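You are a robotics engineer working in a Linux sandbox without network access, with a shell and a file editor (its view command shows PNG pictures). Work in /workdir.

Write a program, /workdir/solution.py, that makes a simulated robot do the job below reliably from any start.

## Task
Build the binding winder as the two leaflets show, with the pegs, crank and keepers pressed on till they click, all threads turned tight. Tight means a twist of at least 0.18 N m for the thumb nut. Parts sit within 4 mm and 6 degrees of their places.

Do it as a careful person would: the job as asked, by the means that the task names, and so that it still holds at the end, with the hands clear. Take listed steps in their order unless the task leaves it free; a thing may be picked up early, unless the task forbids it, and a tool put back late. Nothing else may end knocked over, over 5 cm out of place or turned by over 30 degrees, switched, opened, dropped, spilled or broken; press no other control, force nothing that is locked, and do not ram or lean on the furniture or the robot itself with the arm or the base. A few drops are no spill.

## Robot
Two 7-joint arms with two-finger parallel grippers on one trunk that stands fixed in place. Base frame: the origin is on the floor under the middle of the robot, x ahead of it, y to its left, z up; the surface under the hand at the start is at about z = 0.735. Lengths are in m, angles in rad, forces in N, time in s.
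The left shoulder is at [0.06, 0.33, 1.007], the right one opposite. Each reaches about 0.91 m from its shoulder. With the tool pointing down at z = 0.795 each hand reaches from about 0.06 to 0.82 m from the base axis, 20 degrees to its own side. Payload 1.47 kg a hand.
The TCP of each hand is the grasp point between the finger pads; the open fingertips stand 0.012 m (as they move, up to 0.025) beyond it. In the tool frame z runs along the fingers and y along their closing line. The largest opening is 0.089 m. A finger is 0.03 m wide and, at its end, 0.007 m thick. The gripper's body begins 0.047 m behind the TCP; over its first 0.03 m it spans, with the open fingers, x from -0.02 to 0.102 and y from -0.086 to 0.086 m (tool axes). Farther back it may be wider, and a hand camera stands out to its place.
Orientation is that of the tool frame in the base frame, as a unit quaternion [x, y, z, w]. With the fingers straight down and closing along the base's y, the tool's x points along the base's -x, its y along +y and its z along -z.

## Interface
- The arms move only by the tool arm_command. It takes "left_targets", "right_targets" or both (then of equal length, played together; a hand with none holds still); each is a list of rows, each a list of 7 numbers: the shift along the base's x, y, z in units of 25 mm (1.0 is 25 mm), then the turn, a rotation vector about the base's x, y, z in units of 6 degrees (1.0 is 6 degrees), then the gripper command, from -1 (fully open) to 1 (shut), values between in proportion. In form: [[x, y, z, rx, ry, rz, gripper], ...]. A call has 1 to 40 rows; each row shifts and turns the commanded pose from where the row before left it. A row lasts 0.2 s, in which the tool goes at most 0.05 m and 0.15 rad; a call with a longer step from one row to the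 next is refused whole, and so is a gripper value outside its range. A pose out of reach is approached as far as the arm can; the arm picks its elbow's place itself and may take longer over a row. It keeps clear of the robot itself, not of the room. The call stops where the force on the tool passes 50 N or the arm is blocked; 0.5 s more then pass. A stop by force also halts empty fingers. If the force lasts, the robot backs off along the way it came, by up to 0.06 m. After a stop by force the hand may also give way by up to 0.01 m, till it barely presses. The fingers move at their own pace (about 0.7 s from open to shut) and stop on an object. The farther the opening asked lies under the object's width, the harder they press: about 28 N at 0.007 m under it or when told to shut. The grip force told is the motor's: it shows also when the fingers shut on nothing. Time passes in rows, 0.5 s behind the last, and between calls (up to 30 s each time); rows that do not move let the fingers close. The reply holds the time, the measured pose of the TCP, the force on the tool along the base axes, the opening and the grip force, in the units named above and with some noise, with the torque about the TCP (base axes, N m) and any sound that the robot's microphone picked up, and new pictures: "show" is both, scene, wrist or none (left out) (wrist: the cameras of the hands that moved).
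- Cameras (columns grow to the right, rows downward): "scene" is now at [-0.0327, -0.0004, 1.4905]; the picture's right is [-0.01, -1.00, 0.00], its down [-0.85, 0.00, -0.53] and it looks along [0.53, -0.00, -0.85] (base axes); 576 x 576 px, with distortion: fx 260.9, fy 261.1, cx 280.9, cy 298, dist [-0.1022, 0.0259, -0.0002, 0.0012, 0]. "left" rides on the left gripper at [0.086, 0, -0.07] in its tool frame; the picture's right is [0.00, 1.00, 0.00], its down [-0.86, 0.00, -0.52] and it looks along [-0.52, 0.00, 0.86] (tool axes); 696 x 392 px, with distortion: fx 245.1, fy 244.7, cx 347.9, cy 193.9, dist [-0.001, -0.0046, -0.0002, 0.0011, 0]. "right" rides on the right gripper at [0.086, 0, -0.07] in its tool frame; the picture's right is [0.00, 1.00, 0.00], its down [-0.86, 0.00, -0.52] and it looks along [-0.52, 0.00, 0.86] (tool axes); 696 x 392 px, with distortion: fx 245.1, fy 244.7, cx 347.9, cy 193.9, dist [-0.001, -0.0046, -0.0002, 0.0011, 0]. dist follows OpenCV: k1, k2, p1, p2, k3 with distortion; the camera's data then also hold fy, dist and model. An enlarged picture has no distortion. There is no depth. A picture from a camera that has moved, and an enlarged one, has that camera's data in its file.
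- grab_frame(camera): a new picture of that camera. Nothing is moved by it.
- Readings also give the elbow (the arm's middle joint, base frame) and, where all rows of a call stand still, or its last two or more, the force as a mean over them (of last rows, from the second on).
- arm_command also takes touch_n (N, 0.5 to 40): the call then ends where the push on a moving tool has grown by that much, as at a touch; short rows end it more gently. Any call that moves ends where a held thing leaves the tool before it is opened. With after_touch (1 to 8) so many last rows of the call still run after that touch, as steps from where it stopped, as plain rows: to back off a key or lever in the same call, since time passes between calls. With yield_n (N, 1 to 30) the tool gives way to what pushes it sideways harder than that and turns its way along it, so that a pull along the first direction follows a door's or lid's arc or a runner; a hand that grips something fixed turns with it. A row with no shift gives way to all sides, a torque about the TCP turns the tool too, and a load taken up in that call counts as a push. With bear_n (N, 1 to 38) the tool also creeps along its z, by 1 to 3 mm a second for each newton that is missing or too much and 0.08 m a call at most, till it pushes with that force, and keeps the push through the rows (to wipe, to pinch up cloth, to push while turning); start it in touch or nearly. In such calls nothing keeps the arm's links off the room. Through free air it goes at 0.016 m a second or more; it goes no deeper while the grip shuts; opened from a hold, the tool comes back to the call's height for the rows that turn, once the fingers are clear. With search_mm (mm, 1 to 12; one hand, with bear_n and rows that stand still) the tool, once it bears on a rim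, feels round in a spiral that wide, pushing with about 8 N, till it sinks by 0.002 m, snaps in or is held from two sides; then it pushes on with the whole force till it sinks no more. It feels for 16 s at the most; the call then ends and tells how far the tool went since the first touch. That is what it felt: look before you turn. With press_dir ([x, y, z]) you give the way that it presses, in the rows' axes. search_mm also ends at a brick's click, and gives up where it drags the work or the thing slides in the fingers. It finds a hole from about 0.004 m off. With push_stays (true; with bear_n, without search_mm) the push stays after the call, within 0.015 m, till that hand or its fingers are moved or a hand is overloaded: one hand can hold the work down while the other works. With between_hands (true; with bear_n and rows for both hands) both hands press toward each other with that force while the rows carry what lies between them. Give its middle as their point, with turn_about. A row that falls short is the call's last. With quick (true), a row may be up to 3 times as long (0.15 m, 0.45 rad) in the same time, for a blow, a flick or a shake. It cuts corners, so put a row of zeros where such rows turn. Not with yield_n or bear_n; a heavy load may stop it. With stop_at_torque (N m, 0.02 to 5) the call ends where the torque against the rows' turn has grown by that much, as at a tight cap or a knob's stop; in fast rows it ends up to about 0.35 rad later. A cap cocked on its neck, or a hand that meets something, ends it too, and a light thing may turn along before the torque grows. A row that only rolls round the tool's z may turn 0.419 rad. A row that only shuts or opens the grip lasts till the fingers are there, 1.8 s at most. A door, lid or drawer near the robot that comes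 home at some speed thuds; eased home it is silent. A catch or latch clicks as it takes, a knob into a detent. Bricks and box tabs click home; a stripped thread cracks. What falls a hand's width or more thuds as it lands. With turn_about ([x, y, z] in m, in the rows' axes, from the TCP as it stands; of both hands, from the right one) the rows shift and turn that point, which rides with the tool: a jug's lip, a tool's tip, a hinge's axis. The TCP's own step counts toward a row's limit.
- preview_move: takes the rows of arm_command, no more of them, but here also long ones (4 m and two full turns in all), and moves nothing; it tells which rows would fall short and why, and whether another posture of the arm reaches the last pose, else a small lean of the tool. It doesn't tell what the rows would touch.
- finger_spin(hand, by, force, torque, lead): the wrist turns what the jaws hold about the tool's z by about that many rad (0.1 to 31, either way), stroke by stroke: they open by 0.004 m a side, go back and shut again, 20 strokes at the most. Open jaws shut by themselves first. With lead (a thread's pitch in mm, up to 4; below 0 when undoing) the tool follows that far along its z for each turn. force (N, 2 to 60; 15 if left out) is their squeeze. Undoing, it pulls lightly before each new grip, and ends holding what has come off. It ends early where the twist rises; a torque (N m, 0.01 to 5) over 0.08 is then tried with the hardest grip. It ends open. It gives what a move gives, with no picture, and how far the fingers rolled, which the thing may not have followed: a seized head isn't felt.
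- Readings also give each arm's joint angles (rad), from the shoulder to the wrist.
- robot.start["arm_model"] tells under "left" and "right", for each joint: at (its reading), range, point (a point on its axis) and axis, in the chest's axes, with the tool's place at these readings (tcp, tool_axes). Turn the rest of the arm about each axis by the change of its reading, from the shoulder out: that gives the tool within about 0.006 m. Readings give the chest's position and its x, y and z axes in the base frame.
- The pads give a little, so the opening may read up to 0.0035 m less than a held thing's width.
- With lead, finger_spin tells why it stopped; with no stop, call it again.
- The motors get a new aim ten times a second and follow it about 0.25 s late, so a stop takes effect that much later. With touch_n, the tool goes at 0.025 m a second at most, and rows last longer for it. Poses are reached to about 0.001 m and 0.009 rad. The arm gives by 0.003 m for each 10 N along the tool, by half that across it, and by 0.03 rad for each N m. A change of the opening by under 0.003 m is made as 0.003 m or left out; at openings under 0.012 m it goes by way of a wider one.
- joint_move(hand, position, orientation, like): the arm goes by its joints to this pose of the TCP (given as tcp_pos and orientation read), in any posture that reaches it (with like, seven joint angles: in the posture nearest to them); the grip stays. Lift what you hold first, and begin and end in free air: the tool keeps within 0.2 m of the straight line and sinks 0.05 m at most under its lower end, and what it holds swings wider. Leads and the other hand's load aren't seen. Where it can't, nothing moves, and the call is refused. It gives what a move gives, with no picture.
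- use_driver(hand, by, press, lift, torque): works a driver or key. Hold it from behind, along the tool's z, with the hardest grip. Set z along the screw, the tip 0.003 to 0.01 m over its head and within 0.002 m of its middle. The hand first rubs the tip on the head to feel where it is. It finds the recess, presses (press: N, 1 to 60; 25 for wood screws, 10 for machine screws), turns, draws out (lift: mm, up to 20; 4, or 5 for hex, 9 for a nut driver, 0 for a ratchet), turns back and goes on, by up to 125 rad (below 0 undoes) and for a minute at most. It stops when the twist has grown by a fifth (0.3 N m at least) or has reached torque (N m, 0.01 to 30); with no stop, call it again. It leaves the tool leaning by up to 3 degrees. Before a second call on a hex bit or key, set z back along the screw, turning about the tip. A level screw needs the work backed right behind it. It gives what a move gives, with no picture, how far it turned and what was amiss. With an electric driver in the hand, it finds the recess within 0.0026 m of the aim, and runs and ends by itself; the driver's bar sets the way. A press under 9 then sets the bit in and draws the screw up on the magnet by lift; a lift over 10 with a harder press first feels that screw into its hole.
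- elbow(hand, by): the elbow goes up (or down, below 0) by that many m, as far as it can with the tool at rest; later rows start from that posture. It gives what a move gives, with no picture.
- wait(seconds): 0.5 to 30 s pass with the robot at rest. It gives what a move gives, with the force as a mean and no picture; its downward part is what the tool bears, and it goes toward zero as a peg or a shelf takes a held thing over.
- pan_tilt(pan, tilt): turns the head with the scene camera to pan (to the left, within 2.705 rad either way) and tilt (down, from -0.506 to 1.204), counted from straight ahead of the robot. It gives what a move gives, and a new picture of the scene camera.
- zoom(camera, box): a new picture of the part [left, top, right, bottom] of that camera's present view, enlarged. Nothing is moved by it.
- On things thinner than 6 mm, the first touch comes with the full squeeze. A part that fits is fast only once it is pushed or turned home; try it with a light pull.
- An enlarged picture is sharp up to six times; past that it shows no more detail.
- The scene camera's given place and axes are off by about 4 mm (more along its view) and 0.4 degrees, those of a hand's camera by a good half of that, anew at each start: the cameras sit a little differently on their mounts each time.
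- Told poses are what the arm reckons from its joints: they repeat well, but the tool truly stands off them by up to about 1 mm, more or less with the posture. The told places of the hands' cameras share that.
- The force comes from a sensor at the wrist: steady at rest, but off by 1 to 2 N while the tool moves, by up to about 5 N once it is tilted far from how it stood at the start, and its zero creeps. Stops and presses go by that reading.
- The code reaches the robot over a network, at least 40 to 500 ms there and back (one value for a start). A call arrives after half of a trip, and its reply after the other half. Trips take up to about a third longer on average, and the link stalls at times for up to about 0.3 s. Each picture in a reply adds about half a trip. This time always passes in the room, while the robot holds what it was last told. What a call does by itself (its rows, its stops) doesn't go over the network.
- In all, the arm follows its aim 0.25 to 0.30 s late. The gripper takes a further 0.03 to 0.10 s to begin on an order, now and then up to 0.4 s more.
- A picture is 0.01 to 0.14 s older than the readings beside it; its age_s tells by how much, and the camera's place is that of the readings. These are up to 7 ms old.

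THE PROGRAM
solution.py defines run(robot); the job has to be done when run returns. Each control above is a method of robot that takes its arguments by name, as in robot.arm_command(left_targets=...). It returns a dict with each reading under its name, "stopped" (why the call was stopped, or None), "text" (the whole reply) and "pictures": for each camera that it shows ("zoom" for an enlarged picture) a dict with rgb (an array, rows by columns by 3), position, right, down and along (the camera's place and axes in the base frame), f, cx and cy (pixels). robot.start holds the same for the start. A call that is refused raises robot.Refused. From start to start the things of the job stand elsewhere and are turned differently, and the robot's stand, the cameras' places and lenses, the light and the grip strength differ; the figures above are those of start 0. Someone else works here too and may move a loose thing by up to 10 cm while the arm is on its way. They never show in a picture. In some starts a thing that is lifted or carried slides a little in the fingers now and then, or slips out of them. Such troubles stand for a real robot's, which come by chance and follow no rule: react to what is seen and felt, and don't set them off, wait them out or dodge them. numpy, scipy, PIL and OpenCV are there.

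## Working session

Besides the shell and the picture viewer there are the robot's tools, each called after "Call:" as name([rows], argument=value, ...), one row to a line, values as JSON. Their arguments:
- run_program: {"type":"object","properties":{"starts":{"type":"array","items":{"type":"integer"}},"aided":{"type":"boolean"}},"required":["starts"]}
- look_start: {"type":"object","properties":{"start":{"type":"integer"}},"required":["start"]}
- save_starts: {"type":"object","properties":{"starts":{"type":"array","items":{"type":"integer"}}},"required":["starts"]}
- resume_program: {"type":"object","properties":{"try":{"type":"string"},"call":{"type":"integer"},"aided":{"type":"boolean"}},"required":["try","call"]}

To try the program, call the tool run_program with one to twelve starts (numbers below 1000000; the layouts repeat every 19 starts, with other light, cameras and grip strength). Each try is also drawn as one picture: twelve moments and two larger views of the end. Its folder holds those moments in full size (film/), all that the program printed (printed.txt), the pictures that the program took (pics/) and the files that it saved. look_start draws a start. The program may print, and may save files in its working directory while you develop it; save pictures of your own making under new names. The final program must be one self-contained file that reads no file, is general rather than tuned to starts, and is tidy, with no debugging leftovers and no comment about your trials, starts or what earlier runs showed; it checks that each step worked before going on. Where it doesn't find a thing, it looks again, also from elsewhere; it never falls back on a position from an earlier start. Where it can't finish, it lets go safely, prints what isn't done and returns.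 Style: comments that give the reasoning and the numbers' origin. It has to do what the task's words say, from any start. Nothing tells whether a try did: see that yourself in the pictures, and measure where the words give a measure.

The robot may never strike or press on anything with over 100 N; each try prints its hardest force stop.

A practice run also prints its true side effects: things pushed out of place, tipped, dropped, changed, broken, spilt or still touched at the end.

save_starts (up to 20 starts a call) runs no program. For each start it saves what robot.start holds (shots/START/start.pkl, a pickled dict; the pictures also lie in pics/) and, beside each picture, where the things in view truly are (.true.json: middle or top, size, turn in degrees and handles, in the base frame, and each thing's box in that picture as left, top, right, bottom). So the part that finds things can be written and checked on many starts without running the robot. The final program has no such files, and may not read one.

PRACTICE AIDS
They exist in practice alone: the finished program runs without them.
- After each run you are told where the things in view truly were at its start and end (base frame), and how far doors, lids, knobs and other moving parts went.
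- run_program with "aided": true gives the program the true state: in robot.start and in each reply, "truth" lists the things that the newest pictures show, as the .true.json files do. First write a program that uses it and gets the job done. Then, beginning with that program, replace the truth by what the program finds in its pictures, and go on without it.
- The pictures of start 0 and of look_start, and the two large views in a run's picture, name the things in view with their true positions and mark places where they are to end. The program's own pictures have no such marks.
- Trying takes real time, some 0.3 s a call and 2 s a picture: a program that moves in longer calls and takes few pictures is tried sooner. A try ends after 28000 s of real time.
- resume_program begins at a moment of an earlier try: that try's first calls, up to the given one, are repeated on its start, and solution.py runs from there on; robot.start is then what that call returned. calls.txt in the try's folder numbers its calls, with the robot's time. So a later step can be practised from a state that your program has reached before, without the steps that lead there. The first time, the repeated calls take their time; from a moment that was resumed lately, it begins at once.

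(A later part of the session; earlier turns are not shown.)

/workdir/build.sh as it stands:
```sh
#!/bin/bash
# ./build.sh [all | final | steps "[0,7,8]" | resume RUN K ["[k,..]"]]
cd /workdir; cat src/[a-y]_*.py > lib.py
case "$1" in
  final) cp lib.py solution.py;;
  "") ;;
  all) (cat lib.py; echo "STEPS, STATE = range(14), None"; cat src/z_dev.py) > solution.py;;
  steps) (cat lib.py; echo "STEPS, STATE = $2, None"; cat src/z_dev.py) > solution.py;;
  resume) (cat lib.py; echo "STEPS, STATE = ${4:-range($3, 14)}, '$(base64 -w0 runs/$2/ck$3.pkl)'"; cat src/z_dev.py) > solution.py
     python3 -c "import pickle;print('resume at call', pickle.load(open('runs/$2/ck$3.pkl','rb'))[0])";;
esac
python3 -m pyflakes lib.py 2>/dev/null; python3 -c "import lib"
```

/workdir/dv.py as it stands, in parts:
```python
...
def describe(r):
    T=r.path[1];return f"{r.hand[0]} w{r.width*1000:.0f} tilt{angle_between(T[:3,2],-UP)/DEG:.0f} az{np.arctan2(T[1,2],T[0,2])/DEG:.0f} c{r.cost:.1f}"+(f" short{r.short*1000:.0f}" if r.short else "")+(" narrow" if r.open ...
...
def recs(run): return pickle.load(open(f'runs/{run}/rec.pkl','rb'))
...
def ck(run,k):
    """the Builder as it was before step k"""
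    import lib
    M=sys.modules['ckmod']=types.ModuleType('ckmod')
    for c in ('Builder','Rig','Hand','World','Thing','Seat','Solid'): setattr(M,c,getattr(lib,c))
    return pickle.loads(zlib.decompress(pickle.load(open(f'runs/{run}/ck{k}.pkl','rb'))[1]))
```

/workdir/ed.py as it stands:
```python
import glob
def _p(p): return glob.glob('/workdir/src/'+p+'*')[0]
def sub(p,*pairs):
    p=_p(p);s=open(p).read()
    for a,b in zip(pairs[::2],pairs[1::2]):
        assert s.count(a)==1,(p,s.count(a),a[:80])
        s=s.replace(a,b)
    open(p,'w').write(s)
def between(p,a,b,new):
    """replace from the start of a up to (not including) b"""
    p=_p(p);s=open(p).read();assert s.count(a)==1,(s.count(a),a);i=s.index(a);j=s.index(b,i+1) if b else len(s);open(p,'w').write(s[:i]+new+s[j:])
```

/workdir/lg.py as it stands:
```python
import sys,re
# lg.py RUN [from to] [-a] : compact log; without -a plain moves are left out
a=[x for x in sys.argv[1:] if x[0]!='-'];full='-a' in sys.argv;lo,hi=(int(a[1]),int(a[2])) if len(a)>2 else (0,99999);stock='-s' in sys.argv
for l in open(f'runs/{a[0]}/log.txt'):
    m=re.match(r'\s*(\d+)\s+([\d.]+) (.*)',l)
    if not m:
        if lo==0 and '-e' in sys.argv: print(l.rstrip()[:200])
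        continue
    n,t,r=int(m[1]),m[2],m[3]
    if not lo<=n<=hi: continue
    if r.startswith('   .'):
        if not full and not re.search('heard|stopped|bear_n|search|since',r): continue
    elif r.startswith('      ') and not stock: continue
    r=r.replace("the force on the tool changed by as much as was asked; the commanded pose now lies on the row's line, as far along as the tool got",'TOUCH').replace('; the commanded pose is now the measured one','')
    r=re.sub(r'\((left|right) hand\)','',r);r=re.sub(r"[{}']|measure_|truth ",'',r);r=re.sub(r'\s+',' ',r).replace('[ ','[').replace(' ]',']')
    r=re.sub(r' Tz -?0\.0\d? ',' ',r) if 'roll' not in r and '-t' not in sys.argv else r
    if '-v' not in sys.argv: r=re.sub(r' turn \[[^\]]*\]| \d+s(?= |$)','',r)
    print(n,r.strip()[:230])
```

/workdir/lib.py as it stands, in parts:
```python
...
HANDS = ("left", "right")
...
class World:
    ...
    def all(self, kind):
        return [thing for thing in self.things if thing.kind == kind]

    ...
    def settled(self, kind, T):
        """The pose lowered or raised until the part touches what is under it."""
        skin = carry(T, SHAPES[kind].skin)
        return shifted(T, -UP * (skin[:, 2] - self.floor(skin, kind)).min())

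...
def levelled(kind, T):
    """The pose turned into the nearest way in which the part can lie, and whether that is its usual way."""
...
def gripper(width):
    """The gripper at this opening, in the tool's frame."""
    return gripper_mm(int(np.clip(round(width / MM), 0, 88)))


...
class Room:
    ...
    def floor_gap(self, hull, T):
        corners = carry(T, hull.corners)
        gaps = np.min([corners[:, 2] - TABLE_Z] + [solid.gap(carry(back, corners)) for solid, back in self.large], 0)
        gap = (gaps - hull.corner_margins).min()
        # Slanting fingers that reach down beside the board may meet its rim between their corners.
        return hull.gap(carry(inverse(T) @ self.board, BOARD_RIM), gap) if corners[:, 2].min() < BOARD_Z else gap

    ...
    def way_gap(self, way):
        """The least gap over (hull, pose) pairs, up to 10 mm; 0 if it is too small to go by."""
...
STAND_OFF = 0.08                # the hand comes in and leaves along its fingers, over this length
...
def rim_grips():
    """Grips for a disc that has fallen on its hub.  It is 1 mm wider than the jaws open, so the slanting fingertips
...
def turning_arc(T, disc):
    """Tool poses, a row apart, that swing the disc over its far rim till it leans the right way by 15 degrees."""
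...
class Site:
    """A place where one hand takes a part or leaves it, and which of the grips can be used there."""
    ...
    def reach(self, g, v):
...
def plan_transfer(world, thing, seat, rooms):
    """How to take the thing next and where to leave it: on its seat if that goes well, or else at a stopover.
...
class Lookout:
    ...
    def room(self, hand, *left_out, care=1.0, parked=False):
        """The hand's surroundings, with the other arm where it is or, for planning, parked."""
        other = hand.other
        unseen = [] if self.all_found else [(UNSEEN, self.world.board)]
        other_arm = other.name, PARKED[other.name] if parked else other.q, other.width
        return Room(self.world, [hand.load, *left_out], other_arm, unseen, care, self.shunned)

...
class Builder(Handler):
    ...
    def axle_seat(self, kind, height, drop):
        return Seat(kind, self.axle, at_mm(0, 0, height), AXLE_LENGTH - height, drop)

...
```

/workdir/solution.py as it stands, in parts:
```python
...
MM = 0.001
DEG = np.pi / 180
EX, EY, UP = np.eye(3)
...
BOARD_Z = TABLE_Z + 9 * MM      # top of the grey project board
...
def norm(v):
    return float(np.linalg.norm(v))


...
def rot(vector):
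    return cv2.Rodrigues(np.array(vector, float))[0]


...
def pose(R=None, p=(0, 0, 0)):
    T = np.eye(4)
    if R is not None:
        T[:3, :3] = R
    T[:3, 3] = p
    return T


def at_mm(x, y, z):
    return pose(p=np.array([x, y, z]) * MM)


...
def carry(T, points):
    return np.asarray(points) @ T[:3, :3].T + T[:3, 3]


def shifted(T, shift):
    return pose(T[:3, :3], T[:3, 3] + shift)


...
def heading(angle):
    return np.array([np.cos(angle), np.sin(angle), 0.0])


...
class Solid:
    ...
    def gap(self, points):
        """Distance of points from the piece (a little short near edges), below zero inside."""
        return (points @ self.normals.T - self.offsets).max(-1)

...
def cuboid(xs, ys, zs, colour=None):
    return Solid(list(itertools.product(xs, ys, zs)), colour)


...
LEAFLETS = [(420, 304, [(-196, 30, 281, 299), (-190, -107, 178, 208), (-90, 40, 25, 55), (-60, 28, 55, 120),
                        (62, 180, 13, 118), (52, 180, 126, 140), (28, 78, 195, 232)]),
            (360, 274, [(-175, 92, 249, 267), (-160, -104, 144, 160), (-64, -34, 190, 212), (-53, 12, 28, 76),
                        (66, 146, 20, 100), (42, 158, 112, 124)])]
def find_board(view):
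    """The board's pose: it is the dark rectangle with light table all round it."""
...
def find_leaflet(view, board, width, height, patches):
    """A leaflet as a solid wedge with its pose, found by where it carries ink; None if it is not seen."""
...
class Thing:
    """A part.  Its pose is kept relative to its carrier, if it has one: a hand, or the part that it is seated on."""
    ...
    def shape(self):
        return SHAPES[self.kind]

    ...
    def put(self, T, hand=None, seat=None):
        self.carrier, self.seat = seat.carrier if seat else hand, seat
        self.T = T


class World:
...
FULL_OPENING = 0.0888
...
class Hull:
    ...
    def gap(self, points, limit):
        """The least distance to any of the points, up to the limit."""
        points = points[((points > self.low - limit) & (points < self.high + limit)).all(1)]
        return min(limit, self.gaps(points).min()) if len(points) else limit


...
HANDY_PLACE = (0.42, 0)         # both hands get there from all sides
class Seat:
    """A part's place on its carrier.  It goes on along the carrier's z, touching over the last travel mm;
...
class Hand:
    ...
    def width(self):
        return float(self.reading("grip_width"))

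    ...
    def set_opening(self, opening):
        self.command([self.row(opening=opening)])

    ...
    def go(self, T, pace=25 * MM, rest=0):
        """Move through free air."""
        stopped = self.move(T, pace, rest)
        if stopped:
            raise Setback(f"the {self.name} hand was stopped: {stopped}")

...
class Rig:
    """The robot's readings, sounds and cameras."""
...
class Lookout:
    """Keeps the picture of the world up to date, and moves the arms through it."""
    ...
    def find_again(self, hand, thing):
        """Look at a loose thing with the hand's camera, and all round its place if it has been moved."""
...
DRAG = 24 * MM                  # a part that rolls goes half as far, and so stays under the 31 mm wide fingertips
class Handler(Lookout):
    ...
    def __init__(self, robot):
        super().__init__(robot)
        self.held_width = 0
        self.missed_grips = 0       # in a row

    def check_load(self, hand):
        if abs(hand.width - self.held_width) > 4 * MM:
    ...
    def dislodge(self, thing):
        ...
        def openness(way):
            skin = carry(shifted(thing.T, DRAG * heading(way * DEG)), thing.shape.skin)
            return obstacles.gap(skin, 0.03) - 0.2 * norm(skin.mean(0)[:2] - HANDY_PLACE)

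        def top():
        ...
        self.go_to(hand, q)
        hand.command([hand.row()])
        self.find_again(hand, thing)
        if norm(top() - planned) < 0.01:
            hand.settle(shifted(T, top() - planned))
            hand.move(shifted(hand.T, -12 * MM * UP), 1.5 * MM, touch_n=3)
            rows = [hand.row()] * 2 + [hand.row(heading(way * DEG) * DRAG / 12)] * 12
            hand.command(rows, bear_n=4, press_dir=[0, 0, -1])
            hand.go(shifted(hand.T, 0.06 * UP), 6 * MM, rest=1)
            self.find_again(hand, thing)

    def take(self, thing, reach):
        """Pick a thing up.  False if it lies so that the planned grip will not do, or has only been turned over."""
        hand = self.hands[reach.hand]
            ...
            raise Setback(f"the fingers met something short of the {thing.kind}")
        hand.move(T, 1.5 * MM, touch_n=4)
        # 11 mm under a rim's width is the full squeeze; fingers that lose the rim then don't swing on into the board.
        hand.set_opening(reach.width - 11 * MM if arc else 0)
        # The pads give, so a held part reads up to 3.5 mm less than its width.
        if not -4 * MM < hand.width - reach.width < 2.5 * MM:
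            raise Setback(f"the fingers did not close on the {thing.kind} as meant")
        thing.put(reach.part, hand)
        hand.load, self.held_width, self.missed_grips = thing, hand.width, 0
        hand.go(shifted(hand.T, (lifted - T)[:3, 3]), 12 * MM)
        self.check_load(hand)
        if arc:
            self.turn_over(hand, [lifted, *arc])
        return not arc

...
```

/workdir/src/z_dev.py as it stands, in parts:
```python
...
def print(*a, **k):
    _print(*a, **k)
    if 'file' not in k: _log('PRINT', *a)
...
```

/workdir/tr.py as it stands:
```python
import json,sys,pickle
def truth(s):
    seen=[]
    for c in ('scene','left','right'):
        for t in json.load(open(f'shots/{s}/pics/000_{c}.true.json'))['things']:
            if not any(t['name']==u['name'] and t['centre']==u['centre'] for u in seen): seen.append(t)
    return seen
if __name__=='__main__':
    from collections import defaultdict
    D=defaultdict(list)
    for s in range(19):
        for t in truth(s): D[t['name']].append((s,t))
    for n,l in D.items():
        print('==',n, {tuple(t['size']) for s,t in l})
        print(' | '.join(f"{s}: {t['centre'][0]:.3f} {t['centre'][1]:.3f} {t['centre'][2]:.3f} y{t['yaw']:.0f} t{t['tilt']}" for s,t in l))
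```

```bash
cd /workdir; grep -n "^class " solution.py | tail -8; sed -n '2742,2874p' solution.py | grep -vE '^\s*$' | cut -c1-130; grep -n "def furnish" -A22 solution.py; grep -n "^WIDE_BOARD" -B1 -A2 solution.py; grep -n '"disc"' solution.py | head -8
```

```text
1549:class Reach:
1558:class Site:
1732:class Hand:
1876:class Rig:
1960:class Lookout:
2250:class Handler(Lookout):
2618:class Screwing:
2690:class Builder(Handler):
        braking = shifted(braking, axle.seat.T[:3, 3] - planned)
        brake.set_opening(0)
        self.last_stance = brake.name, tool_at(brake.name, brake_q)
        brake.travel(brake_q, self.room(brake))
        brake.settle(shifted(braking, -0.025 * braking[:3, 2]))
        brake.move(braking, 3 * MM, rest=2, touch_n=5)
        if norm((brake.T - braking)[:3, 3]) > 3 * MM:
            raise Setback("the braking fingers met something")
        Screwing(worker, braking).run()
        worker.command([worker.row(opening=NUT_OPENING)] * 2)
        worker.go(shifted(worker.T, 0.08 * UP))
        brake.go(shifted(brake.T, -0.06 * braking[:3, 2]))
        nut.offset = nearest_twin("nut", nut.seat.offset, nut.offset)
        self.measure_stand(self.views_of(worker, nut), nut, 3 * MM)
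        if (nut.middle - carry(nut.seat.T, nut.shape.centre))[2] > 4 * MM:
            raise Setback("the nut has stuck above its seat")
    # -----------------------------------------------------------------------------------------
    # The job
    # -----------------------------------------------------------------------------------------
    def persist(self, step, *arguments):
        for _ in range(4):
            try:
                return step(*arguments)
            except Setback as setback:
                reason = setback
                self.recover(setback)
        raise GiveUp(reason)
    def click_home(self, seat):
        """Put a part on its seat and press it until it clicks.  One that has come off meanwhile is put on anew."""
        clicks = self.rig.clicks
        for _ in range(5):
            thing = self.bring(seat)
            try:
                if self.rig.clicks > clicks or self.press(thing):
                    return thing
            except Setback as setback:
                self.recover(setback)
        raise GiveUp(f"the {seat.kind} does not click")
    @property
    def axle(self):
        return next(thing for thing in self.world.things if thing.kind.startswith("axle"))
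    def axle_seat(self, kind, height, drop):
        return Seat(kind, self.axle, at_mm(0, 0, height), AXLE_LENGTH - height, drop)
    def base_seat(self, kind, offset, travel, drop=0):
        return Seat(kind, self.world.all("base")[0], offset, travel, drop)
    def merge(self, thing):
        """From here on the thing is a part of the reel."""
        axle, kind = self.axle, "reel" if thing.kind == "crank" else "axle+" + thing.kind
        axle.T = axle.T @ spin(yaw_of(thing.offset))
        self.stock = [other for other in self.stock if other not in (axle.kind, thing.kind)] + [kind]
        axle.kind = kind
        self.world.things.remove(thing)
    def stand_axle(self):
        self.bring(Seat("axle", self.world.all("block")[0], at_mm(0, 0, 4), 22))
    def slide_on(self, kind, drop):
        self.merge(self.bring(self.axle_seat(kind, SEATS[kind], drop)))
    def start_nut(self):
        nut = self.bring(self.axle_seat("nut", THREAD_START, 3))
        nut.seat = self.axle_seat("nut", SEATS["nut"], 0)
    def tighten_nut(self):
        nut = self.world.all("nut")[0]
        self.persist(self.screw_nut, self.axle, nut)
        self.merge(nut)
    def fit_crank(self):
        self.merge(self.click_home(self.axle_seat("crank", SEATS["crank"], 6)))
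    # Holes and mortises are 16 mm deep in the 22 mm base.
    def fit_peg(self, x):
        self.click_home(self.base_seat("peg", at_mm(x, -52, 6), 16, 6))
    def fit_upright(self, x):
        self.bring(self.base_seat("upright", at_mm(x, 25, 6), 16, 3))
    def lay_reel(self):
        """The reel lies on the floors of the forks, its hubs between them and its crank hanging down on the right."""
        self.bring(self.base_seat("reel", pose(np.c_[-UP, EY, EX], np.array([-60, 25, 82]) * MM), 32))
    def fit_keeper(self, number):
        self.click_home(Seat("keeper", self.world.all("upright")[number], at_mm(0, 0, 83), 9, 2))
    def put_down(self):
        """Lay down what a hand still holds, and take both hands away."""
        for hand in self.hands.values():
            for action in [self.set_down] * 2 * bool(hand.load) + [self.park] * 2:
                try:
                    if hand.load or action == self.park:
                        action(hand)
                except Setback:
                    with contextlib.suppress(Setback):
                        self.back_off()
# The steps in the leaflets' order.
JOB = [("find the parts", Builder.set_up),
       ("stand the axle in the rest block", Builder.stand_axle),
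       ("slide the roll on", Builder.slide_on, "roll", 12),
       ("slide the disc on", Builder.slide_on, "disc", 6),
       ("put the thumb nut on", Builder.start_nut),
       ("turn the thumb nut tight", Builder.tighten_nut),
       ("press the crank on", Builder.fit_crank),
       ("press the left peg in", Builder.fit_peg, -22),
       ("press the right peg in", Builder.fit_peg, 22),
       ("set the left upright in", Builder.fit_upright, -45),
       ("set the right upright in", Builder.fit_upright, 45),
       ("lay the reel into the forks", Builder.lay_reel),
       ("press the first keeper on", Builder.fit_keeper, 0),
       ("press the second keeper on", Builder.fit_keeper, 1)]
def run(robot):
    builder = Builder(robot)
    for number, (_, step, *arguments) in enumerate(JOB):
        try:
            builder.shunned = []
            step(builder, *arguments)
        except Exception as reason:     # whatever the cause, the hands are still to let go and get clear
            print(f"Stopped: {reason}. Not done: {', '.join(name for name, *_ in JOB[number:])}.")
            break
    else:
        print("The binding winder is built.")
    builder.put_down()
2011:    def furnish(self, view):
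2012-        """A new world with the board, the leaflets, the base and the block."""
2013-        board = find_board(view)
2014-        # A leaflet that is not made out is taken to fill all the room behind the board.
2015-        leaflets = [find_leaflet(view, board, *leaflet) or (cuboid((-620, 620), (200, 500), (0, 270)), board)
2016-                    for leaflet in LEAFLETS]
2017-        self.world = World(board, leaflets)
2018-        if len(find_parts(view, self.world, FLATS)) < 2:
2019-            raise Setback("the base or the rest block is not in view")
2020-        return [self.world.all(kind)[0] for kind in FLATS]
2021-
2022-    def turn_head(self, point):
2023-        aim = point - self.rig.told("scene")[:3, 3]
2024-        reply = self.rig.call("pan_tilt", pan=float(np.arctan2(aim[1], aim[0])),
2025-                              tilt=float(np.clip(np.arctan2(-aim[2], np.hypot(*aim[:2])), 0, 1.2)))
2026-        self.rig.lenses["scene"] = reply["pictures"]["scene"]
2027-
2028-    def set_up(self):
2029-        """Find the fixed things, and the errors of all three cameras."""
2030-        for aim in ((0.45, 0.05, TABLE_Z), (0.55, 0.15, TABLE_Z), (0.4, 0, TABLE_Z)):
2031-            try:
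2032-                flats = self.furnish(self.overview())
2033-                for hand, flat in zip(self.hands.values(), flats):
1219-# The head camera places the board to within 3 mm, so fingers beside it keep clear of one that is 5 mm larger all round.
1220:WIDE_BOARD = cuboid((-385, 385), (-175, 175), (0, 9))
1221-BOARD_RIM = along_edges(WIDE_BOARD.edges[WIDE_BOARD.edges[:, [2, 5]].min(1) > 0], 3 * MM)[0]
1222-
277:    "disc": Shape([lathe([(44.3, 0), (45, 0.7), (45, 4.3), (44.3, 5)], "teal", 64),
301:SEATS = {"roll": 37, "disc": 69, "nut": 82, "crank": 120}
319:ROUND = ("axle", "roll", "disc", "nut", "peg", "axle+roll", "axle+disc", "axle+nut")
333:    ("axle", (0, 0, 50), [UP, EX, EX + UP]), ("roll", (0, 0, 16), [UP, EX]), ("disc", (0, 0, 3), [UP, -UP]),
1425:    "disc": [(EY, 25, patch(ON_AXIS, ON_AXIS, (6, 13)))],
1492:    return kind == "disc" and T[2, 2] < 0
1504:    return Grips("disc", grips, proven=True)
1967:        self.stock = ["axle", "roll", "disc", "nut", "crank"] + ["peg", "upright", "keeper"] * 2
```

```bash
cd /workdir; python3 - <<'E'
from ed import sub
sub('k_hands', """        self.missed_grips = 0       # in a row
""", """        self.missed_grips = 0       # in a row
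        self.dead_ends = []         # places where the part now wanted was not to be gripped, or would not be drawn to
""", """            skin = carry(shifted(thing.T, DRAG * heading(way * DEG)), thing.shape.skin)
            return obstacles.gap(skin, 0.03) - 0.2 * norm(skin.mean(0)[:2] - HANDY_PLACE)
""", """            shift = DRAG * heading(way * DEG)
            skin, place = carry(shifted(thing.T, shift), thing.shape.skin), (thing.middle + shift)[:2]
            tried = sum(norm(place - dead_end[:2]) < 0.8 * DRAG for dead_end in self.dead_ends)
            return obstacles.gap(skin, 0.03) - 0.2 * norm(place - HANDY_PLACE) - 0.01 * tried
""", """            hand.go(shifted(hand.T, 0.06 * UP), 6 * MM, rest=1)
            self.find_again(hand, thing)
""", """            hand.go(shifted(hand.T, 0.06 * UP), 6 * MM, rest=1)
            self.find_again(hand, thing)
            stuck = norm((thing.middle - planned)[:2]) < DRAG / 4
            self.dead_ends.append(planned + stuck * DRAG * heading(way * DEG))
""", """hand.load, self.held_width, self.missed_grips = thing, hand.width, 0
""", """hand.load, self.held_width, self.missed_grips, self.dead_ends = thing, hand.width, 0, []
""")
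E
cat > x137.py <<'E'

def _furnish(self, view):
    board = find_board(view); W = self.world = World(board, [find_leaflet(view, board, *l) or (cuboid((-620, 620), (200, 500), (0, 270)), board) for l in LEAFLETS])
    base, block = W.things = [Thing('base', pose(rot(UP * 90 * DEG), (0.4, 0.044, BOARD_Z))), Thing('block', pose(rot(UP * -90 * DEG), (0.555, -0.09, BOARD_Z)))]
    s = Seat("axle", block, at_mm(0, 0, 4), 22); t = Thing('axle+roll', s.T); t.put(s.T, seat=s); W.things.append(t)
    self.stock = ['axle+roll', 'disc', 'nut', 'crank'] + ['peg', 'upright', 'keeper'] * 2
    for h in self.hands.values(): h.set_opening(FULL_OPENING)
    return [base, block]
Lookout.furnish = _furnish
_rig_init = Rig.__init__
def _rig_new(self, robot):
    pictures = {c: robot.grab_frame(camera=c)['pictures'][c] for c in ('scene', 'left', 'right')}
    _rig_init(self, types.SimpleNamespace(start={**robot.start, 'pictures': pictures})); self.robot = robot
Rig.__init__ = _rig_new
E
./build.sh steps "[0,3]"; cat x137.py >> solution.py; python3 -c "import solution"
```

```text
(no output)
```

Call:
resume_program(try="034_start137", call=150, aided=true)

```text
start 137: the program ran to its end; ended at 1006 s after 303 calls; force stops 0; side effects: none; picture: runs/035_start137/film.png
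truly, at the start (base frame, m): winder base middle [0.4, 0.044, 0.755], turned 90.0 degrees; forked upright middle [0.626, 0.43, 0.79], turned 15.0 degrees; forked upright middle [0.338, 0.482, 0.79], turned 70.0 degrees; reel axle middle [0.551, -0.252, 0.802], turned 16.0 degrees; binding roll middle [0.536, 0.297, 0.76], turned 161.0 degrees; reel disc middle [0.4, -0.152, 0.75], turned 142.0 degrees; fork keeper middle [0.629, 0.151, 0.754], turned -165.0 degrees; guide peg middle [0.603, 0.1, 0.751], turned -95.0 degrees; fork keeper middle [0.408, 0.587, 0.745], turned 90.0 degrees; guide peg middle [0.711, 0.02, 0.742], turned 7.0 degrees; thumb nut middle [0.392, 0.289, 0.75], turned 83.0 degrees; red crank middle [0.524, 0.448, 0.753], turned -22.0 degrees; spindle rest block middle [0.555, -0.09, 0.757], turned -90.0 degrees; winder project board middle [0.48, 0.15, 0.739], turned -90.0 degrees; reel leaflet middle [0.782, -0.247, 0.855], turned -95.0 degrees
truly, at the end (base frame, m): winder base middle [0.4, 0.044, 0.755], turned 90.0 degrees; forked upright middle [0.626, 0.43, 0.79], turned 15.0 degrees; forked upright middle [0.338, 0.482, 0.79], turned 70.0 degrees; reel axle middle [0.554, -0.089, 0.815], turned 52.0 degrees; binding roll middle [0.555, -0.089, 0.801], turned 104.0 degrees; reel disc middle [0.662, 0.118, 0.741], turned -74.0 degrees; fork keeper middle [0.627, 0.155, 0.754], turned -155.0 degrees; guide peg middle [0.6, 0.1, 0.751], turned -179.0 degrees; fork keeper middle [0.408, 0.587, 0.745], turned 90.0 degrees; guide peg middle [0.716, 0.021, 0.742], turned 2.0 degrees; thumb nut middle [0.392, 0.289, 0.75], turned 83.0 degrees; red crank middle [0.524, 0.448, 0.753], turned -22.0 degrees
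Trying again: the fingers did not close on the disc as meant
Trying again: the fingers did not close on the disc as meant
Stopped: the disc could not be put in its place. Not done: slide the disc on.
```

```bash
cd /workdir; python3 lg.py 035_start137 0 999 -a | grep -E "PLAN|DISL|TAKE|refind disc|PRINT|bear_n|a r 1 \[.* w [5-8][0-9]\.|END|STEP" | grep -v "w 88.8" | cut -c1-150 | head -120
```

```text
0 STEP 0 find the parts real 228
38 TAKE_STOCK
38 STEP 3 slide the disc on real 303
38 PLAN none
38 DISLODGE disc
42 M5 refind disc True share 0.88 moved [12.6 0.9 -9.1] | off [0.5 -0.5 0.6] tilt 160.5/160 yaw -171.0/-82.0
42 PLAN none
42 DISLODGE disc
46 M7 refind disc True share 0.92 moved [0. -0.2 -0.] | off [0.5 -0.7 0.5] tilt 160.4/160 yaw -171.0/-82.0
52 . a r 14 bear_n: 4 [652.9 -41.2 781.] F [-0.9, -0.3, 4.1] w 0.0
54 M8 refind disc True share 0.87 moved [13.9 6.6 -3.9] | off [0.4 -0.1 0.6] tilt 179.5/180 yaw -171.6/-76.0
54 PLAN M9 disc r w85 tilt38 az113 c7.4 short0 open89 care0 -> r w85 tilt38 az113 c7.4 short0 open89 care0 stopover real 353
54 TAKE disc
58 M10 refind disc True share 0.89 moved [0.1 -0.3 -0.1] | off [0.6 -0.4 0.5] tilt 179.4/180 yaw -171.6/-76.0
66 . a r 1 [655.2 -69.9 768.9] F [0.6, 0.8, 2.6] w 79.1
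66 PRINT Trying again: the fingers did not close on the disc as meant
68 TAKE_STOCK
76 PLAN M13 disc r w25 tilt2 az179 c1.0 short0 open41 care1 -> r w25 tilt0 az-0 c0.2 short0 open41 care1 seat real 414
76 TAKE disc
79 M14 refind disc True share 0.90 moved [-9.2 0.5 0.2] | off [0.8 0.4 0.5] tilt 179.5/180 yaw 148.1/-74.0
79 PLAN none
79 DISLODGE disc
84 M16 refind disc True share 0.90 moved [-0.4 -0.5 0.1] | off [0.4 -0.1 0.6] tilt 179.2/180 yaw 148.1/-74.0
88 . a r 14 bear_n: 4 [652.1 -22. 781.] F [-0.2, -0.2, 3.3] w 0.0
90 M17 refind disc True share 0.67 moved [17.6 22.7 -2.8] | off [-0. 0.6 0.8] tilt 160.7/161 yaw 146.8/-76.0
90 PLAN none
90 DISLODGE disc
94 M19 refind disc True share 0.82 moved [0.2 -0.4 -0.5] | off [0.2 0.1 0.4] tilt 161.3/161 yaw 147.0/-76.0
100 . a r 14 bear_n: 4 [641.7 -22.6 772.6] F [2.8, 0.3, 4.4] w 0.0
102 M20 refind disc True share 0.73 moved [-0.3 -0.9 -5.] | off [-0. 0.3 1.3] tilt 179.4/180 yaw 148.4/-74.0
102 PLAN none
102 DISLODGE disc
106 M22 refind disc True share 0.66 moved [-0.4 -0.2 0.] | off [-0.5 0.1 1.3] tilt 179.1/180 yaw 148.4/-74.0
112 . a r 14 bear_n: 4 [652.4 -3.9 772.3] F [2.2, -1.5, 5.0] w 0.0
114 M23 refind disc True share 0.61 moved [-0. 12.8 -0.] | off [0.5 -0.1 1.3] tilt 179.2/180 yaw 148.4/-74.0
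114 PLAN none
114 DISLODGE disc
118 M25 refind disc True share 0.69 moved [0.2 -0. -0.1] | off [0.7 -0.1 1.2] tilt 179.2/180 yaw 148.4/-74.0
121 . a r 14 bear_n: 4 [644.1 1.5 772.2] F [2.3, -0.6, 3.2] w 0.0
123 M26 refind disc True share 0.63 moved [0.1 1.3 8.4]
123 PLAN M27 disc r w25 tilt2 az138 c1.1 short0 open41 care1 -> r w25 tilt0 az-0 c0.2 short0 open41 care1 seat real 570
123 TAKE disc
126 M28 refind disc True share 0.71 moved [0.1 0.7 -8.3]
126 PLAN none
126 DISLODGE disc
130 M30 refind disc True share 0.65 moved [-0.3 -0.3 -0.2]
133 . a r 14 bear_n: 4 [657.5 13.9 772.2] F [1.4, -1.0, 3.8] w 0.0
135 M31 refind disc True share 0.65 moved [0.7 17. 8.9] | off [1.3 0.5 10.1] tilt 2.4/180 yaw -46.3/-74.0
135 PLAN M32 disc r w25 tilt14 az37 c0.7 short0 open41 care1 -> r w25 tilt15 az90 c0.3 short0 open41 care1 seat real 607
135 TAKE disc
138 M33 refind disc True share 0.68 moved [1.3 -0.1 -0.9] | off [2.7 0.4 9.3] tilt 3.6/180 yaw -46.3/-74.0
146 PRINT Trying again: the fingers did not close on the disc as meant
147 TAKE_STOCK
154 PLAN none
154 DISLODGE disc
159 M37 refind disc True share 0.62 moved [7. -0.7 -0.1] | off [0.8 0.3 10.1] tilt 1.7/180 yaw -178.8/-74.0
165 . a l 14 bear_n: 4 [658.3 29.6 772.2] F [1.0, -2.1, 4.8] w 0.0
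167 M38 refind disc True share 0.72 moved [-0.2 16.2 -8.5]
167 PLAN none
167 DISLODGE disc
171 M40 refind disc True share 0.72 moved [-0.2 0.1 -0.4]
177 . a l 14 bear_n: 4 [640.5 24.9 772.2] F [1.9, 0.5, 4.0] w 0.0
179 M41 refind disc True share 0.78 moved [-0.1 -0. 0.1] | off [0.4 0.6 1.3] tilt 179.6/180 yaw -143.2/-74.0
179 PLAN none
179 DISLODGE disc
183 M43 refind disc True share 0.65 moved [0.2 -0.7 0.4] | off [0.6 -0. 1.7] tilt 179.0/180 yaw -143.2/-74.0
186 . a l 14 bear_n: 4 [652.1 43.9 771.9] F [1.4, -1.7, 4.2] w 0.0
188 M44 refind disc True share 0.69 moved [-0.2 9.7 -0.2]
188 PLAN none
188 DISLODGE disc
192 M46 refind disc True share 0.68 moved [0.1 0.2 -0.1]
198 . a l 14 bear_n: 4 [643.2 44.9 772.] F [1.7, -1.7, 4.8] w 0.0
200 M47 refind disc True share 0.65 moved [0.1 1. -0.4] | off [0.7 0.8 1.] tilt 179.7/180 yaw -143.2/-74.0
200 PLAN none
200 DISLODGE disc
204 M49 refind disc True share 0.71 moved [0.1 -0.4 0.5] | off [0.8 0.5 1.5] tilt 179.2/180 yaw -143.2/-74.0
210 . a l 14 bear_n: 4 [657.9 55. 772.2] F [1.1, -2.1, 3.9] w 0.0
212 M50 refind disc True share 0.79 moved [-0.3 15.5 0.1] | off [0.5 1. 1.6] tilt 179.2/180 yaw -143.2/-74.0
212 PLAN none
212 DISLODGE disc
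216 M52 refind disc True share 0.64 moved [-0. 0.2 -0.3] | off [0.4 1.2 1.3] tilt 179.6/180 yaw -143.2/-74.0
219 . a l 14 bear_n: 4 [646.8 65.3 772.1] F [1.4, -2.1, 3.9] w 0.0
221 M53 refind disc True share 0.75 moved [-0.1 2.7 0.] | off [0.4 0.8 1.3] tilt 179.8/180 yaw -143.2/-74.0
221 PLAN none
221 DISLODGE disc
225 M55 refind disc True share 0.59 moved [0.3 0.6 0.2] | off [0.7 1.4 1.4] tilt 179.0/180 yaw -143.2/-74.0
230 . a l 14 bear_n: 4 [669.1 73.8 772.1] F [-0.8, -1.6, 3.9] w 0.0
232 M56 refind disc True share 0.53 moved [5.9 21.6 0.] | off [0.6 1. 1.4] tilt 179.0/180 yaw -143.2/-74.0
232 PLAN none
232 DISLODGE disc
236 M58 refind disc True share 0.65 moved [0.1 -0.2 -0.2] | off [0.7 0.8 1.3] tilt 179.5/180 yaw -143.2/-74.0
240 . a l 14 bear_n: 4 [650.6 85.5 772.2] F [1.7, -2.1, 4.7] w 0.0
242 M59 refind disc True share 0.72 moved [-6.9 4.6 -0.1]
242 PLAN none
242 DISLODGE disc
246 M61 refind disc True share 0.66 moved [0.2 -0.1 0.]
252 . a l 14 bear_n: 4 [640.8 85. 772.2] F [2.2, -0.3, 4.5] w 0.0
254 M62 refind disc True share 0.73 moved [0.2 0.1 -0.2] | off [0.2 0.4 1.] tilt 179.8/180 yaw -143.2/-74.0
254 PLAN none
254 DISLODGE disc
258 M64 refind disc True share 0.59 moved [0.2 0.2 0.5] | off [0.4 0.6 1.5] tilt 179.0/180 yaw -143.2/-74.0
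261 . a l 14 bear_n: 4 [669.4 100.3 772.1] F [-0.5, -1.6, 3.6] w 0.0
263 M65 refind disc True share 0.61 moved [6.5 21.5 0.] | off [-0.1 1. 1.5] tilt 179.1/180 yaw -143.2/-74.0
263 PLAN none
263 DISLODGE disc
267 M67 refind disc True share 0.66 moved [-0.1 0.1 -0.2] | off [-0.2 1.1 1.3] tilt 179.4/180 yaw -143.2/-74.0
273 . a l 14 bear_n: 4 [648.4 106.3 772.2] F [2.6, -1.3, 4.5] w 0.0
275 M68 refind disc True share 0.67 moved [-6.6 2. -0.2] | off [0.3 1.2 1.1] tilt 179.4/180 yaw -143.2/-74.0
275 PLAN none
275 DISLODGE disc
279 M70 refind disc True share 0.66 moved [-0.1 -0.1 0.2] | off [0.2 1.1 1.3] tilt 179.5/180 yaw -143.2/-74.0
285 . a l 14 bear_n: 4 [642. 108.2 772.1] F [2.6, -0.8, 4.5] w 0.0
287 M71 refind disc True share 0.71 moved [0.1 -0.2 -0.3]
287 PLAN none
287 DISLODGE disc
291 M73 refind disc True share 0.69 moved [-0. 0. 0.4]
297 . a l 14 bear_n: 4 [657.8 123.9 771.9] F [0.4, -2.3, 4.4] w 0.0
299 M74 refind disc True share 0.68 moved [-0.1 15.3 8.5] | off [0.2 0.2 9.8] tilt 1.5/180 yaw -178.3/-74.0
299 PRINT Stopped: the disc could not be put in its place. Not done: slide the disc on.
300 END real 1074
```

```bash
cd /workdir; cat t54.py | head -40; grep -n "def rworld" -A14 dv.py; grep -n "    def plan(" -A12 lib.py; grep -n "    def room(" -A10 lib.py; sed -n '/^class Site/,/^def best_pair/p' lib.py | grep -vE '^\s*$' | cut -c1-125; sed -n 277,279p lib.py
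```

```text
from dv import *
G=rim_grips();print([round(fingertip(w*MM)*1000,1) for w in(88.8,82.5,80)])
for P,w in zip(G.poses[::2],G.widths[::2]):
    skin=carry(inverse(P),SHAPES['disc'].skin)
    print('shut gap',round(gripper(w).gap(skin,.01)*1000,1),'open',[round(gripper(.088).gap(skin+UP*k*MM,.01)*1000,1) for k in(0,5,15,30)],'floor',round(13-carry(P,gripper(w).corners)[:,2].max()*1000,1))
for s,ks in((5,(40,47,71)),(10,(41,45)),(1,(39,45))):
    b=ck(f'030_start{s}',3);R=recs(f'030_start{s}');disc=b.world.all('disc')[0]
    for k in ks:
        disc.T=R[k]['after'];t0=time.time();p=b.plan([disc],b.axle_seat('disc',69,6))
        print(s,k,p and (describe(p[1]),p[1].care,len(p[1].path),describe(type("R",(),{**p[1].__dict__,"path":[0,p[1].path[-1]]}))),f'{time.time()-t0:.0f}s',flush=True)
import glob
for f in sorted(glob.glob('runs/030*/rec.pkl')):
    run=f.split('/')[1];R=recs(run)
    print(run,[(r['ok'],round(redness(rviews(run,r)[-1:],carry(r['after'],circle(0,0,0,.02)),1),2)) for r in R if r['name']=='measure_standing' and r['kind']=='disc'])
48:def rworld(rec):
49-    w=rec['world'];W=World(w['board'],[(Solid(c/MM),T) for c,T in w['leaflets']]);W.things=[Thing(k,T) for k,T,_ in w['things']];return W
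50-def rshow(run,ks,size=300,gain=1.3,pad=1.3):
51-    R=recs(run);ims=[]
52-    for k in ks:
53-        r=R[k];W=rworld(r);oth=() if r['name']=='measure_load' else W.pieces(W.things[r['index']])
54-        for v in rviews(run,r):
55-            sh=SHAPES[r['kind']];px=v.project(carry(r['after'],sh.centre))
56-            if v.contains(px,-100): ims.append(label(overlay(v,[(sh,r['after'],oth)],size,pad,gain),f"M{k} {r['kind']}"))
57-    return ims
58-import types,zlib
59-def ck(run,k):
60-    """the Builder as it was before step k"""
61-    import lib
62-    M=sys.modules['ckmod']=types.ModuleType('ckmod')
2266:    def plan(self, things, seat):
2267-        """The best next transfer of any of these things: (thing, reach to take, reach to leave) or None."""
2268-        for care in (1, 0.4, 0):
2269-            plans = []
2270-            for thing in things:
2271-                rooms = {name: self.room(hand, thing, care=care, parked=True) for name, hand in self.hands.items()}
2272-                plan = plan_transfer(self.world, thing, seat, rooms)
2273-                if plan:
2274-                    plans.append((plan[0] + FAIR_COST * (plan[2].seat is None), thing, *plan[1:]))
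2275-            if plans:
2276-                return min(plans, key=lambda plan: plan[0])[1:]
2277-        return None
2278-
1981:    def room(self, hand, *left_out, care=1.0, parked=False):
1982-        """The hand's surroundings, with the other arm where it is or, for planning, parked."""
1983-        other = hand.other
1984-        unseen = [] if self.all_found else [(UNSEEN, self.world.board)]
1985-        other_arm = other.name, PARKED[other.name] if parked else other.q, other.width
1986-        return Room(self.world, [hand.load, *left_out], other_arm, unseen, care, self.shunned)
1987-
1988-    def park(self, hand):
1989-        hand.travel(PARKED[hand.name], self.room(hand))
1990-
1991-    def go_to(self, hand, q):
class Site:
    """A place where one hand takes a part or leaves it, and which of the grips can be used there."""
    def __init__(self, room, hand, grips, T, taking, seat=None, near=None):
        self.room, self.hand, self.grips, self.taking, self.seat, self.near = room, hand, grips, taking, seat, near
        self.rise = seat.axis * (seat.travel + 0.035) if seat else UP * 0.06
        poses = equivalents(grips.kind, T, taking, seat is not None)
        # A part that has slid up between the fingers may no longer reach the board before they do.
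        drop = 0 if taking else seat.drop if seat else 4 * MM * grips.proven
        shorts = [0, drop] if drop else [0]
        self.poses = np.array([shifted(P, unit(self.rise) * short) for short in shorts for P in poses])
        self.shorts = np.repeat(shorts, len(poses))
        self.rough = self.rough_costs(min(BOARD_Z, carry(T, SHAPES[grips.kind].corners)[:, 2].min()))
        self.found, self.out_of_reach = {}, set()
    def rough_costs(self, floor):
        """For every grip and pose: best with the fingers down, the camera looking down and the wrist well in reach."""
        tools = self.poses[None] @ self.grips.poses[:, None]
        tilt = np.arccos(np.clip(-tools[..., 2, 2], -1, 1))
        sight = np.arccos(np.clip(-tools[..., 2, :3] @ unit(UP * 0.02 - CAMERA_MOUNT[:3, 3]), -1, 1))
        stretch = np.linalg.norm(tools[..., :3, 3] - WRIST[2] * tools[..., :3, 2] - SHOULDER[self.hand], axis=-1)
        costs = 0.4 * tilt ** 2 + 3 * np.maximum(0, sight - 55 * DEG) ** 2 + 40 * np.maximum(0, stretch - 0.55) ** 2 \
            + 40 * np.maximum(0, 0.3 - stretch) ** 2 + 40 * self.shorts
        if self.seat:
            # Seen from straight behind, a part hides its own leading end.
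            costs += 10 * np.maximum(0, 20 * DEG - sight) ** 2
        if self.near is not None:
            turn = np.einsum("...ij,ij", tools[..., :3, :3], tool_at(self.hand, self.near)[:3, :3])
            costs += 3 * (3 - turn)
        off_floor = self.grips.lowest(self.poses) > floor + self.room.care * MM
        return np.where((tilt < 97 * DEG) & (stretch < 0.71) & off_floor, costs, np.inf)
    def reach(self, g, v):
        room, grips = self.room, self.grips
        T, width = self.poses[v] @ grips.poses[g], grips.widths[g]
        floor = room.floor_gap(gripper(width), T)
        if floor < (0.1 + 0.9 * room.care) * MM or (grips.keys[g], v) in self.out_of_reach:
            return None
        way_in = [shifted(T, -T[:3, 2] * back) for back in (0, 0.02, 0.045, STAND_OFF)]
        way_up = [shifted(T, self.rise * share) for share in (0.2, 0.5, 1)]
        arc = turning_arc(way_up[-1], self.poses[v]) if self.taking and is_overturned(grips.kind, self.poses[v]) else []
        for spare, penalty in ((16 * MM, 0), (7 * MM, 0.5)):
            opening = min(width + spare, FULL_OPENING)
            gap = room.way_gap([(gripper(opening), P) for P in way_in] + [(gripper(width), P) for P in way_up + arc])
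            off_floor = gap > 0 and all(room.floor_gap(gripper(opening), shifted(T, -T[:3, 2] * back * MM)) > 0
                                        for back in (0, 7, 15))
            if off_floor and grips.clears(g, opening):
                break
        else:
            return None
        path = [way_in[-1], T, way_up[-1], *arc] if self.taking else [way_up[-1], T, way_in[-1]]
        posture = room.posture(self.hand, path, self.near)
        if posture is None:
            self.out_of_reach.add((grips.keys[g], v))
            return None
        penalty += self.taking and room.hides(path[0], carry(self.poses[v], SHAPES[grips.kind].centre))
        cost = self.rough[g, v] + penalty + 4 * MM / gap - 0.4 + 0.5 * MM / floor + 0.6 * posture[1]
        return Reach(self, g, v, opening, path, posture[0], cost)
    def best(self, g):
        """The best reach with this grip, or None."""
        if g not in self.found:
            order = [v for v in np.argsort(self.rough[g]) if np.isfinite(self.rough[g, v])]
            # Neighbouring turns are much alike: after the very best, every third is looked at first.
            order = order[:2] + order[2::3] + order[3::3] + order[4::3]
            reaches = itertools.islice(filter(None, (self.reach(g, v) for v in order)), 6)
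            self.found[g] = min(reaches, key=lambda reach: reach.cost, default=None)
        return self.found[g]
def best_pair(take, leave, limit=np.inf, patience=30):
    "disc": Shape([lathe([(44.3, 0), (45, 0.7), (45, 4.3), (44.3, 5)], "teal", 64),
                   lathe([(12.5, 5), (12.5, 13)], "teal")], bore(5.4, 0, 13), spacing=2 * MM),
    "nut": Shape([lathe([(15.5, 0), (15.5, 12)], "black", 12)], bore(5.7, 0, 12), spacing=1 * MM),
```

```bash
cd /workdir; cat > t55.py <<'E'
from dv import *
b=ck('035_start137',1);R=recs('035_start137');W=b.world
disc=W.all('disc')[0];seat=b.axle_seat('disc',69,6)
print('board',W.board[:3,3],[(t.kind,(t.middle*1000).round()) for t in W.things])
print([carry(T,s.corners)[:,0].min() for s,T in W.leaflets])
T0=R[23]['after'];T0=levelled('disc',T0)[0]
for y in(-.04,0,.04,.08,.12):
  out=[]
  for x in(.662,.675,.69,.705):
    T=T0.copy();T[:2,3]=x,y;disc.T=W.settled('disc',T);t0=time.time()
    rooms={n:b.room(h,disc,care=0,parked=True) for n,h in b.hands.items()}
    p=plan_transfer(W,disc,seat,rooms)
    out.append(f"{x} {describe(p[1]) if p else None} {time.time()-t0:.0f}s")
  print(y,out,flush=True)
E
OMP_NUM_THREADS=1 timeout 500 python3 t55.py
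```

```text
Traceback (most recent call last):
  File "/workdir/t55.py", line 2, in <module>
    b=ck('035_start137',1);R=recs('035_start137');W=b.world
  File "/workdir/dv.py", line 64, in ck
    return pickle.loads(zlib.decompress(pickle.load(open(f'runs/{run}/ck{k}.pkl','rb'))[1]))
                                                    ~~~~^^^^^^^^^^^^^^^^^^^^^^^^^^^^^^
FileNotFoundError: [Errno 2] No such file or directory: 'runs/035_start137/ck1.pkl'
```

```bash
cd /workdir; ls runs/035_start137/*.pkl; sed -i "s/ck('035_start137',1)/ck('035_start137',3)/" t55.py; OMP_NUM_THREADS=1 timeout 500 python3 t55.py
```

```text
runs/035_start137/ck0.pkl
runs/035_start137/ck3.pkl
runs/035_start137/rec.pkl
board [0.48 0.15 0.73] [('base', array([400.,  44., 755.])), ('block', array([556., -90., 757.])), ('axle+roll', array([555., -90., 815.])), ('upright', array([626., 431., 790.])), ('nut', array([392., 290., 750.])), ('upright', array([338., 483., 790.])), ('crank', array([524., 448., 753.])), ('keeper', array([408., 588., 745.])), ('keeper', array([629., 152., 754.])), ('peg', array([601., 101., 751.])), ('peg', array([712.,  21., 742.])), ('disc', array([619., -54., 764.]))]
[np.float64(0.7288210501014826), np.float64(0.6766665603894411)]
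-0.04 ['0.662 None 0s', '0.675 None 0s', '0.69 None 0s', '0.705 None 0s']
0 ['0.662 None 0s', '0.675 None 0s', '0.69 None 0s', '0.705 None 0s']
0.04 ['0.662 None 0s', '0.675 None 0s', '0.69 None 0s', '0.705 None 0s']
0.08 ['0.662 None 0s', '0.675 None 0s', '0.69 None 0s', '0.705 None 0s']
0.12 ['0.662 None 0s', '0.675 None 0s', '0.69 None 0s', '0.705 None 0s']
```

```bash
cd /workdir; cat > t56.py <<'E'
from dv import *
b=ck('035_start137',3);R=recs('035_start137');W=b.world
disc=W.all('disc')[0]
T0=levelled('disc',R[23]['after'])[0];print(T0)
for x,y in((.69,.08),(.69,-.04),(.70,.25),(.68,.08)):
    T=T0.copy();T[:2,3]=x,y;disc.T=W.settled('disc',T);print('z',disc.T[2,3])
    for hn in HANDS:
        room=b.room(b.hands[hn],disc,care=0,parked=True);G=rim_grips();S=Site(room,hn,G,disc.T,True)
        for g in (0,1,4):
            s=''
            for v in range(24):
                P=S.poses[v]@G.poses[g];w=G.widths[g]
                if not np.isfinite(S.rough[g,v]): s+='.';continue
                if room.floor_gap(gripper(w),P)<.1*MM: s+='f';continue
                wi=[shifted(P,-P[:3,2]*k) for k in(0,.02,.045,STAND_OFF)]
                if room.way_gap([(gripper(.0888),Q) for Q in wi])<=0: s+='i';continue
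                up=[shifted(P,S.rise*k) for k in(.2,.5,1)]
                if room.way_gap([(gripper(w),Q) for Q in up])<=0: s+='u';continue
                if room.way_gap([(gripper(w),Q) for Q in turning_arc(up[-1],S.poses[v])])<=0: s+='a';continue
                s+='Y' if S.reach(g,v) else 'k'
            print(x,y,hn[0],g,s)
print([round(np.degrees(np.arctan2(*(S.poses[v]@G.poses[0])[1::-1,2]))) for v in range(24)])
E
OMP_NUM_THREADS=1 timeout 500 python3 t56.py; grep -n "    def floor_gap" -A12 lib.py;  grep -n "    def way_gap" -A12 lib.py; sed -n '/^class Room/,/def floor_gap/p' lib.py | head -40
```

```text
[[-0.85  0.52 -0.    0.66]
 [ 0.52  0.85  0.   -0.01]
 [ 0.    0.   -1.    0.75]
 [ 0.    0.    0.    1.  ]]
z 0.749
0.69 0.08 l 0 ffffff............ffffaf
0.69 0.08 l 1 ffffff............ffffaf
0.69 0.08 l 4 ........................
0.69 0.08 r 0 f...............ffffffaf
0.69 0.08 r 1 f...............ffffffaf
0.69 0.08 r 4 ........................
z 0.749
0.69 -0.04 l 0 fffff..............fffff
0.69 -0.04 l 1 fffff..............fffif
0.69 -0.04 l 4 ........................
0.69 -0.04 r 0 fff............fffffffff
0.69 -0.04 r 1 fff............fffffffif
0.69 -0.04 r 4 ........................
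z 0.748
0.7 0.25 l 0 fffffi..........fffffaaf
0.7 0.25 l 1 fffffi..........fffffaaf
0.7 0.25 l 4 ........................
0.7 0.25 r 0 ..................fff...
0.7 0.25 r 1 ..................fff...
0.7 0.25 r 4 ........................
z 0.7490000000000001
0.68 0.08 l 0 ffffff...........fffffff
0.68 0.08 l 1 ffffff...........fffffff
0.68 0.08 l 4 ........................
0.68 0.08 r 0 f..............fffffffff
0.68 0.08 r 1 f..............fffffffff
0.68 0.08 r 4 ........................
[-32, -47, -62, -77, -92, -107, -122, -137, -152, -167, 178, 163, 148, 133, 118, 103, 88, 73, 58, 43, 28, 13, -2, -17]
1255:    def floor_gap(self, hull, T):
1256-        corners = carry(T, hull.corners)
1257-        gaps = np.min([corners[:, 2] - TABLE_Z] + [solid.gap(carry(back, corners)) for solid, back in self.large], 0)
1258-        gap = (gaps - hull.corner_margins).min()
1259-        # Slanting fingers that reach down beside the board may meet its rim between their corners.
1260-        return hull.gap(carry(inverse(T) @ self.board, BOARD_RIM), gap) if corners[:, 2].min() < BOARD_Z else gap
1261-
1262-    def things_gap(self, hull, T, limit):
1263-        """The hull's distance from everything but the floor, up to the limit."""
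1264-        back = inverse(T)
1265-        gap = min(limit, (self.furniture_gap(carry(T, hull.corners)) - hull.corner_margins).min(),
1266-                  (hull.gaps(carry(back, self.balls[:, :3])) - self.balls[:, 3]).min())
1267-        for k in np.nonzero(hull.gaps(carry(back, self.centres)) < self.sizes + limit)[0]:
1271:    def way_gap(self, way):
1272-        """The least gap over (hull, pose) pairs, up to 10 mm; 0 if it is too small to go by."""
1273-        (hull, T), least, limit = way[0], (0.3 + 1.7 * self.care) * MM, 10 * MM
1274-        if hull.gap(carry(inverse(T), self.coarse), least) < least:
1275-            return 0
1276-        for hull, T in way:
1277-            limit = self.things_gap(hull, T, limit)
1278-            if limit < least:
1279-                return 0
1280-        return limit
1281-
1282-    def arm_gap(self, hand, q):
1283-        """The least distance of the arm's links from anything; q may hold many postures."""
class Room:
    """What one hand has to keep clear of: the things (but for those left out), the furniture and the other arm.

    The margins shrink with care, from 1 down to 0.  Tool poses from which the work has gone wrong are shunned.
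    """

    def __init__(self, world, left_out, other_arm, extra=(), care=1.0, shunned=()):
        self.care, self.shunned = care, shunned
        placed = [(thing.shape, thing.T) for thing in world.things if thing not in left_out] + list(extra)
        self.clouds = [carry(T, shape.skin) for shape, T in placed]
        # Large flat pieces are tested against the gripper's corners too, which could slip between skin points.
        large = [(WIDE_BOARD, world.board)] + [
            (shape.solids[0], T) for shape, T in placed if len(shape.solids) == 1 and shape.radius > 0.1]
        self.large = [(solid, inverse(T)) for solid, T in large]
        self.leaflets = [(solid, inverse(T)) for solid, T in world.leaflets]
        self.board, self.across = world.board, inverse(world.board)[0]
        hand, q, width = other_arm
        self.balls = np.vstack([COLUMNS, TRUNK, np.c_[arm_balls(hand, q), BALL_RADII]])
        edges = np.vstack([solid.edges for solid in gripper(width).solids])
        self.clouds.append(carry(tool_at(hand, q), along_edges(edges, 6 * MM)[0]))
        self.coarse = np.vstack([cloud[::12] for cloud in self.clouds])
        self.centres = np.array([(cloud.min(0) + cloud.max(0)) / 2 for cloud in self.clouds])
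        self.sizes = np.array([np.linalg.norm(cloud - c, axis=1).max() for cloud, c in zip(self.clouds, self.centres)])

    def furniture_gap(self, points):
        """Distances to the wall, the next table's things and the leaflets (less up to 8 mm for their uncertainty)."""
        sideways = points @ self.across[:3] + self.across[3]
        gaps = [TABLE_END - sideways, np.maximum(TABLE_END + 0.035 + sideways, points[..., 2] - 1.02)]
        gaps += [solid.gap(carry(back, points)) - (12 * self.care - 4) * MM for solid, back in self.leaflets]
        return np.min(gaps, 0)

    def floor_gap(self, hull, T):
```

```bash
cd /workdir; python3 - <<'E'
from ed import sub
sub('k_hands', """        # The pads give, so a held part reads up to 3.5 mm less than its width.
        if not -4 * MM < hand.width - reach.width < 2.5 * MM:
""", """        # The pads give, so a held part reads up to 3.5 mm less than its width; a rim also slides to a shorter chord.
        if not -(8 if arc else 4) * MM < hand.width - reach.width < 2.5 * MM:
""")
E
./build.sh steps "[0,3]"; cat x137.py >> solution.py; python3 -c "import solution"
```

```text
(no output)
```

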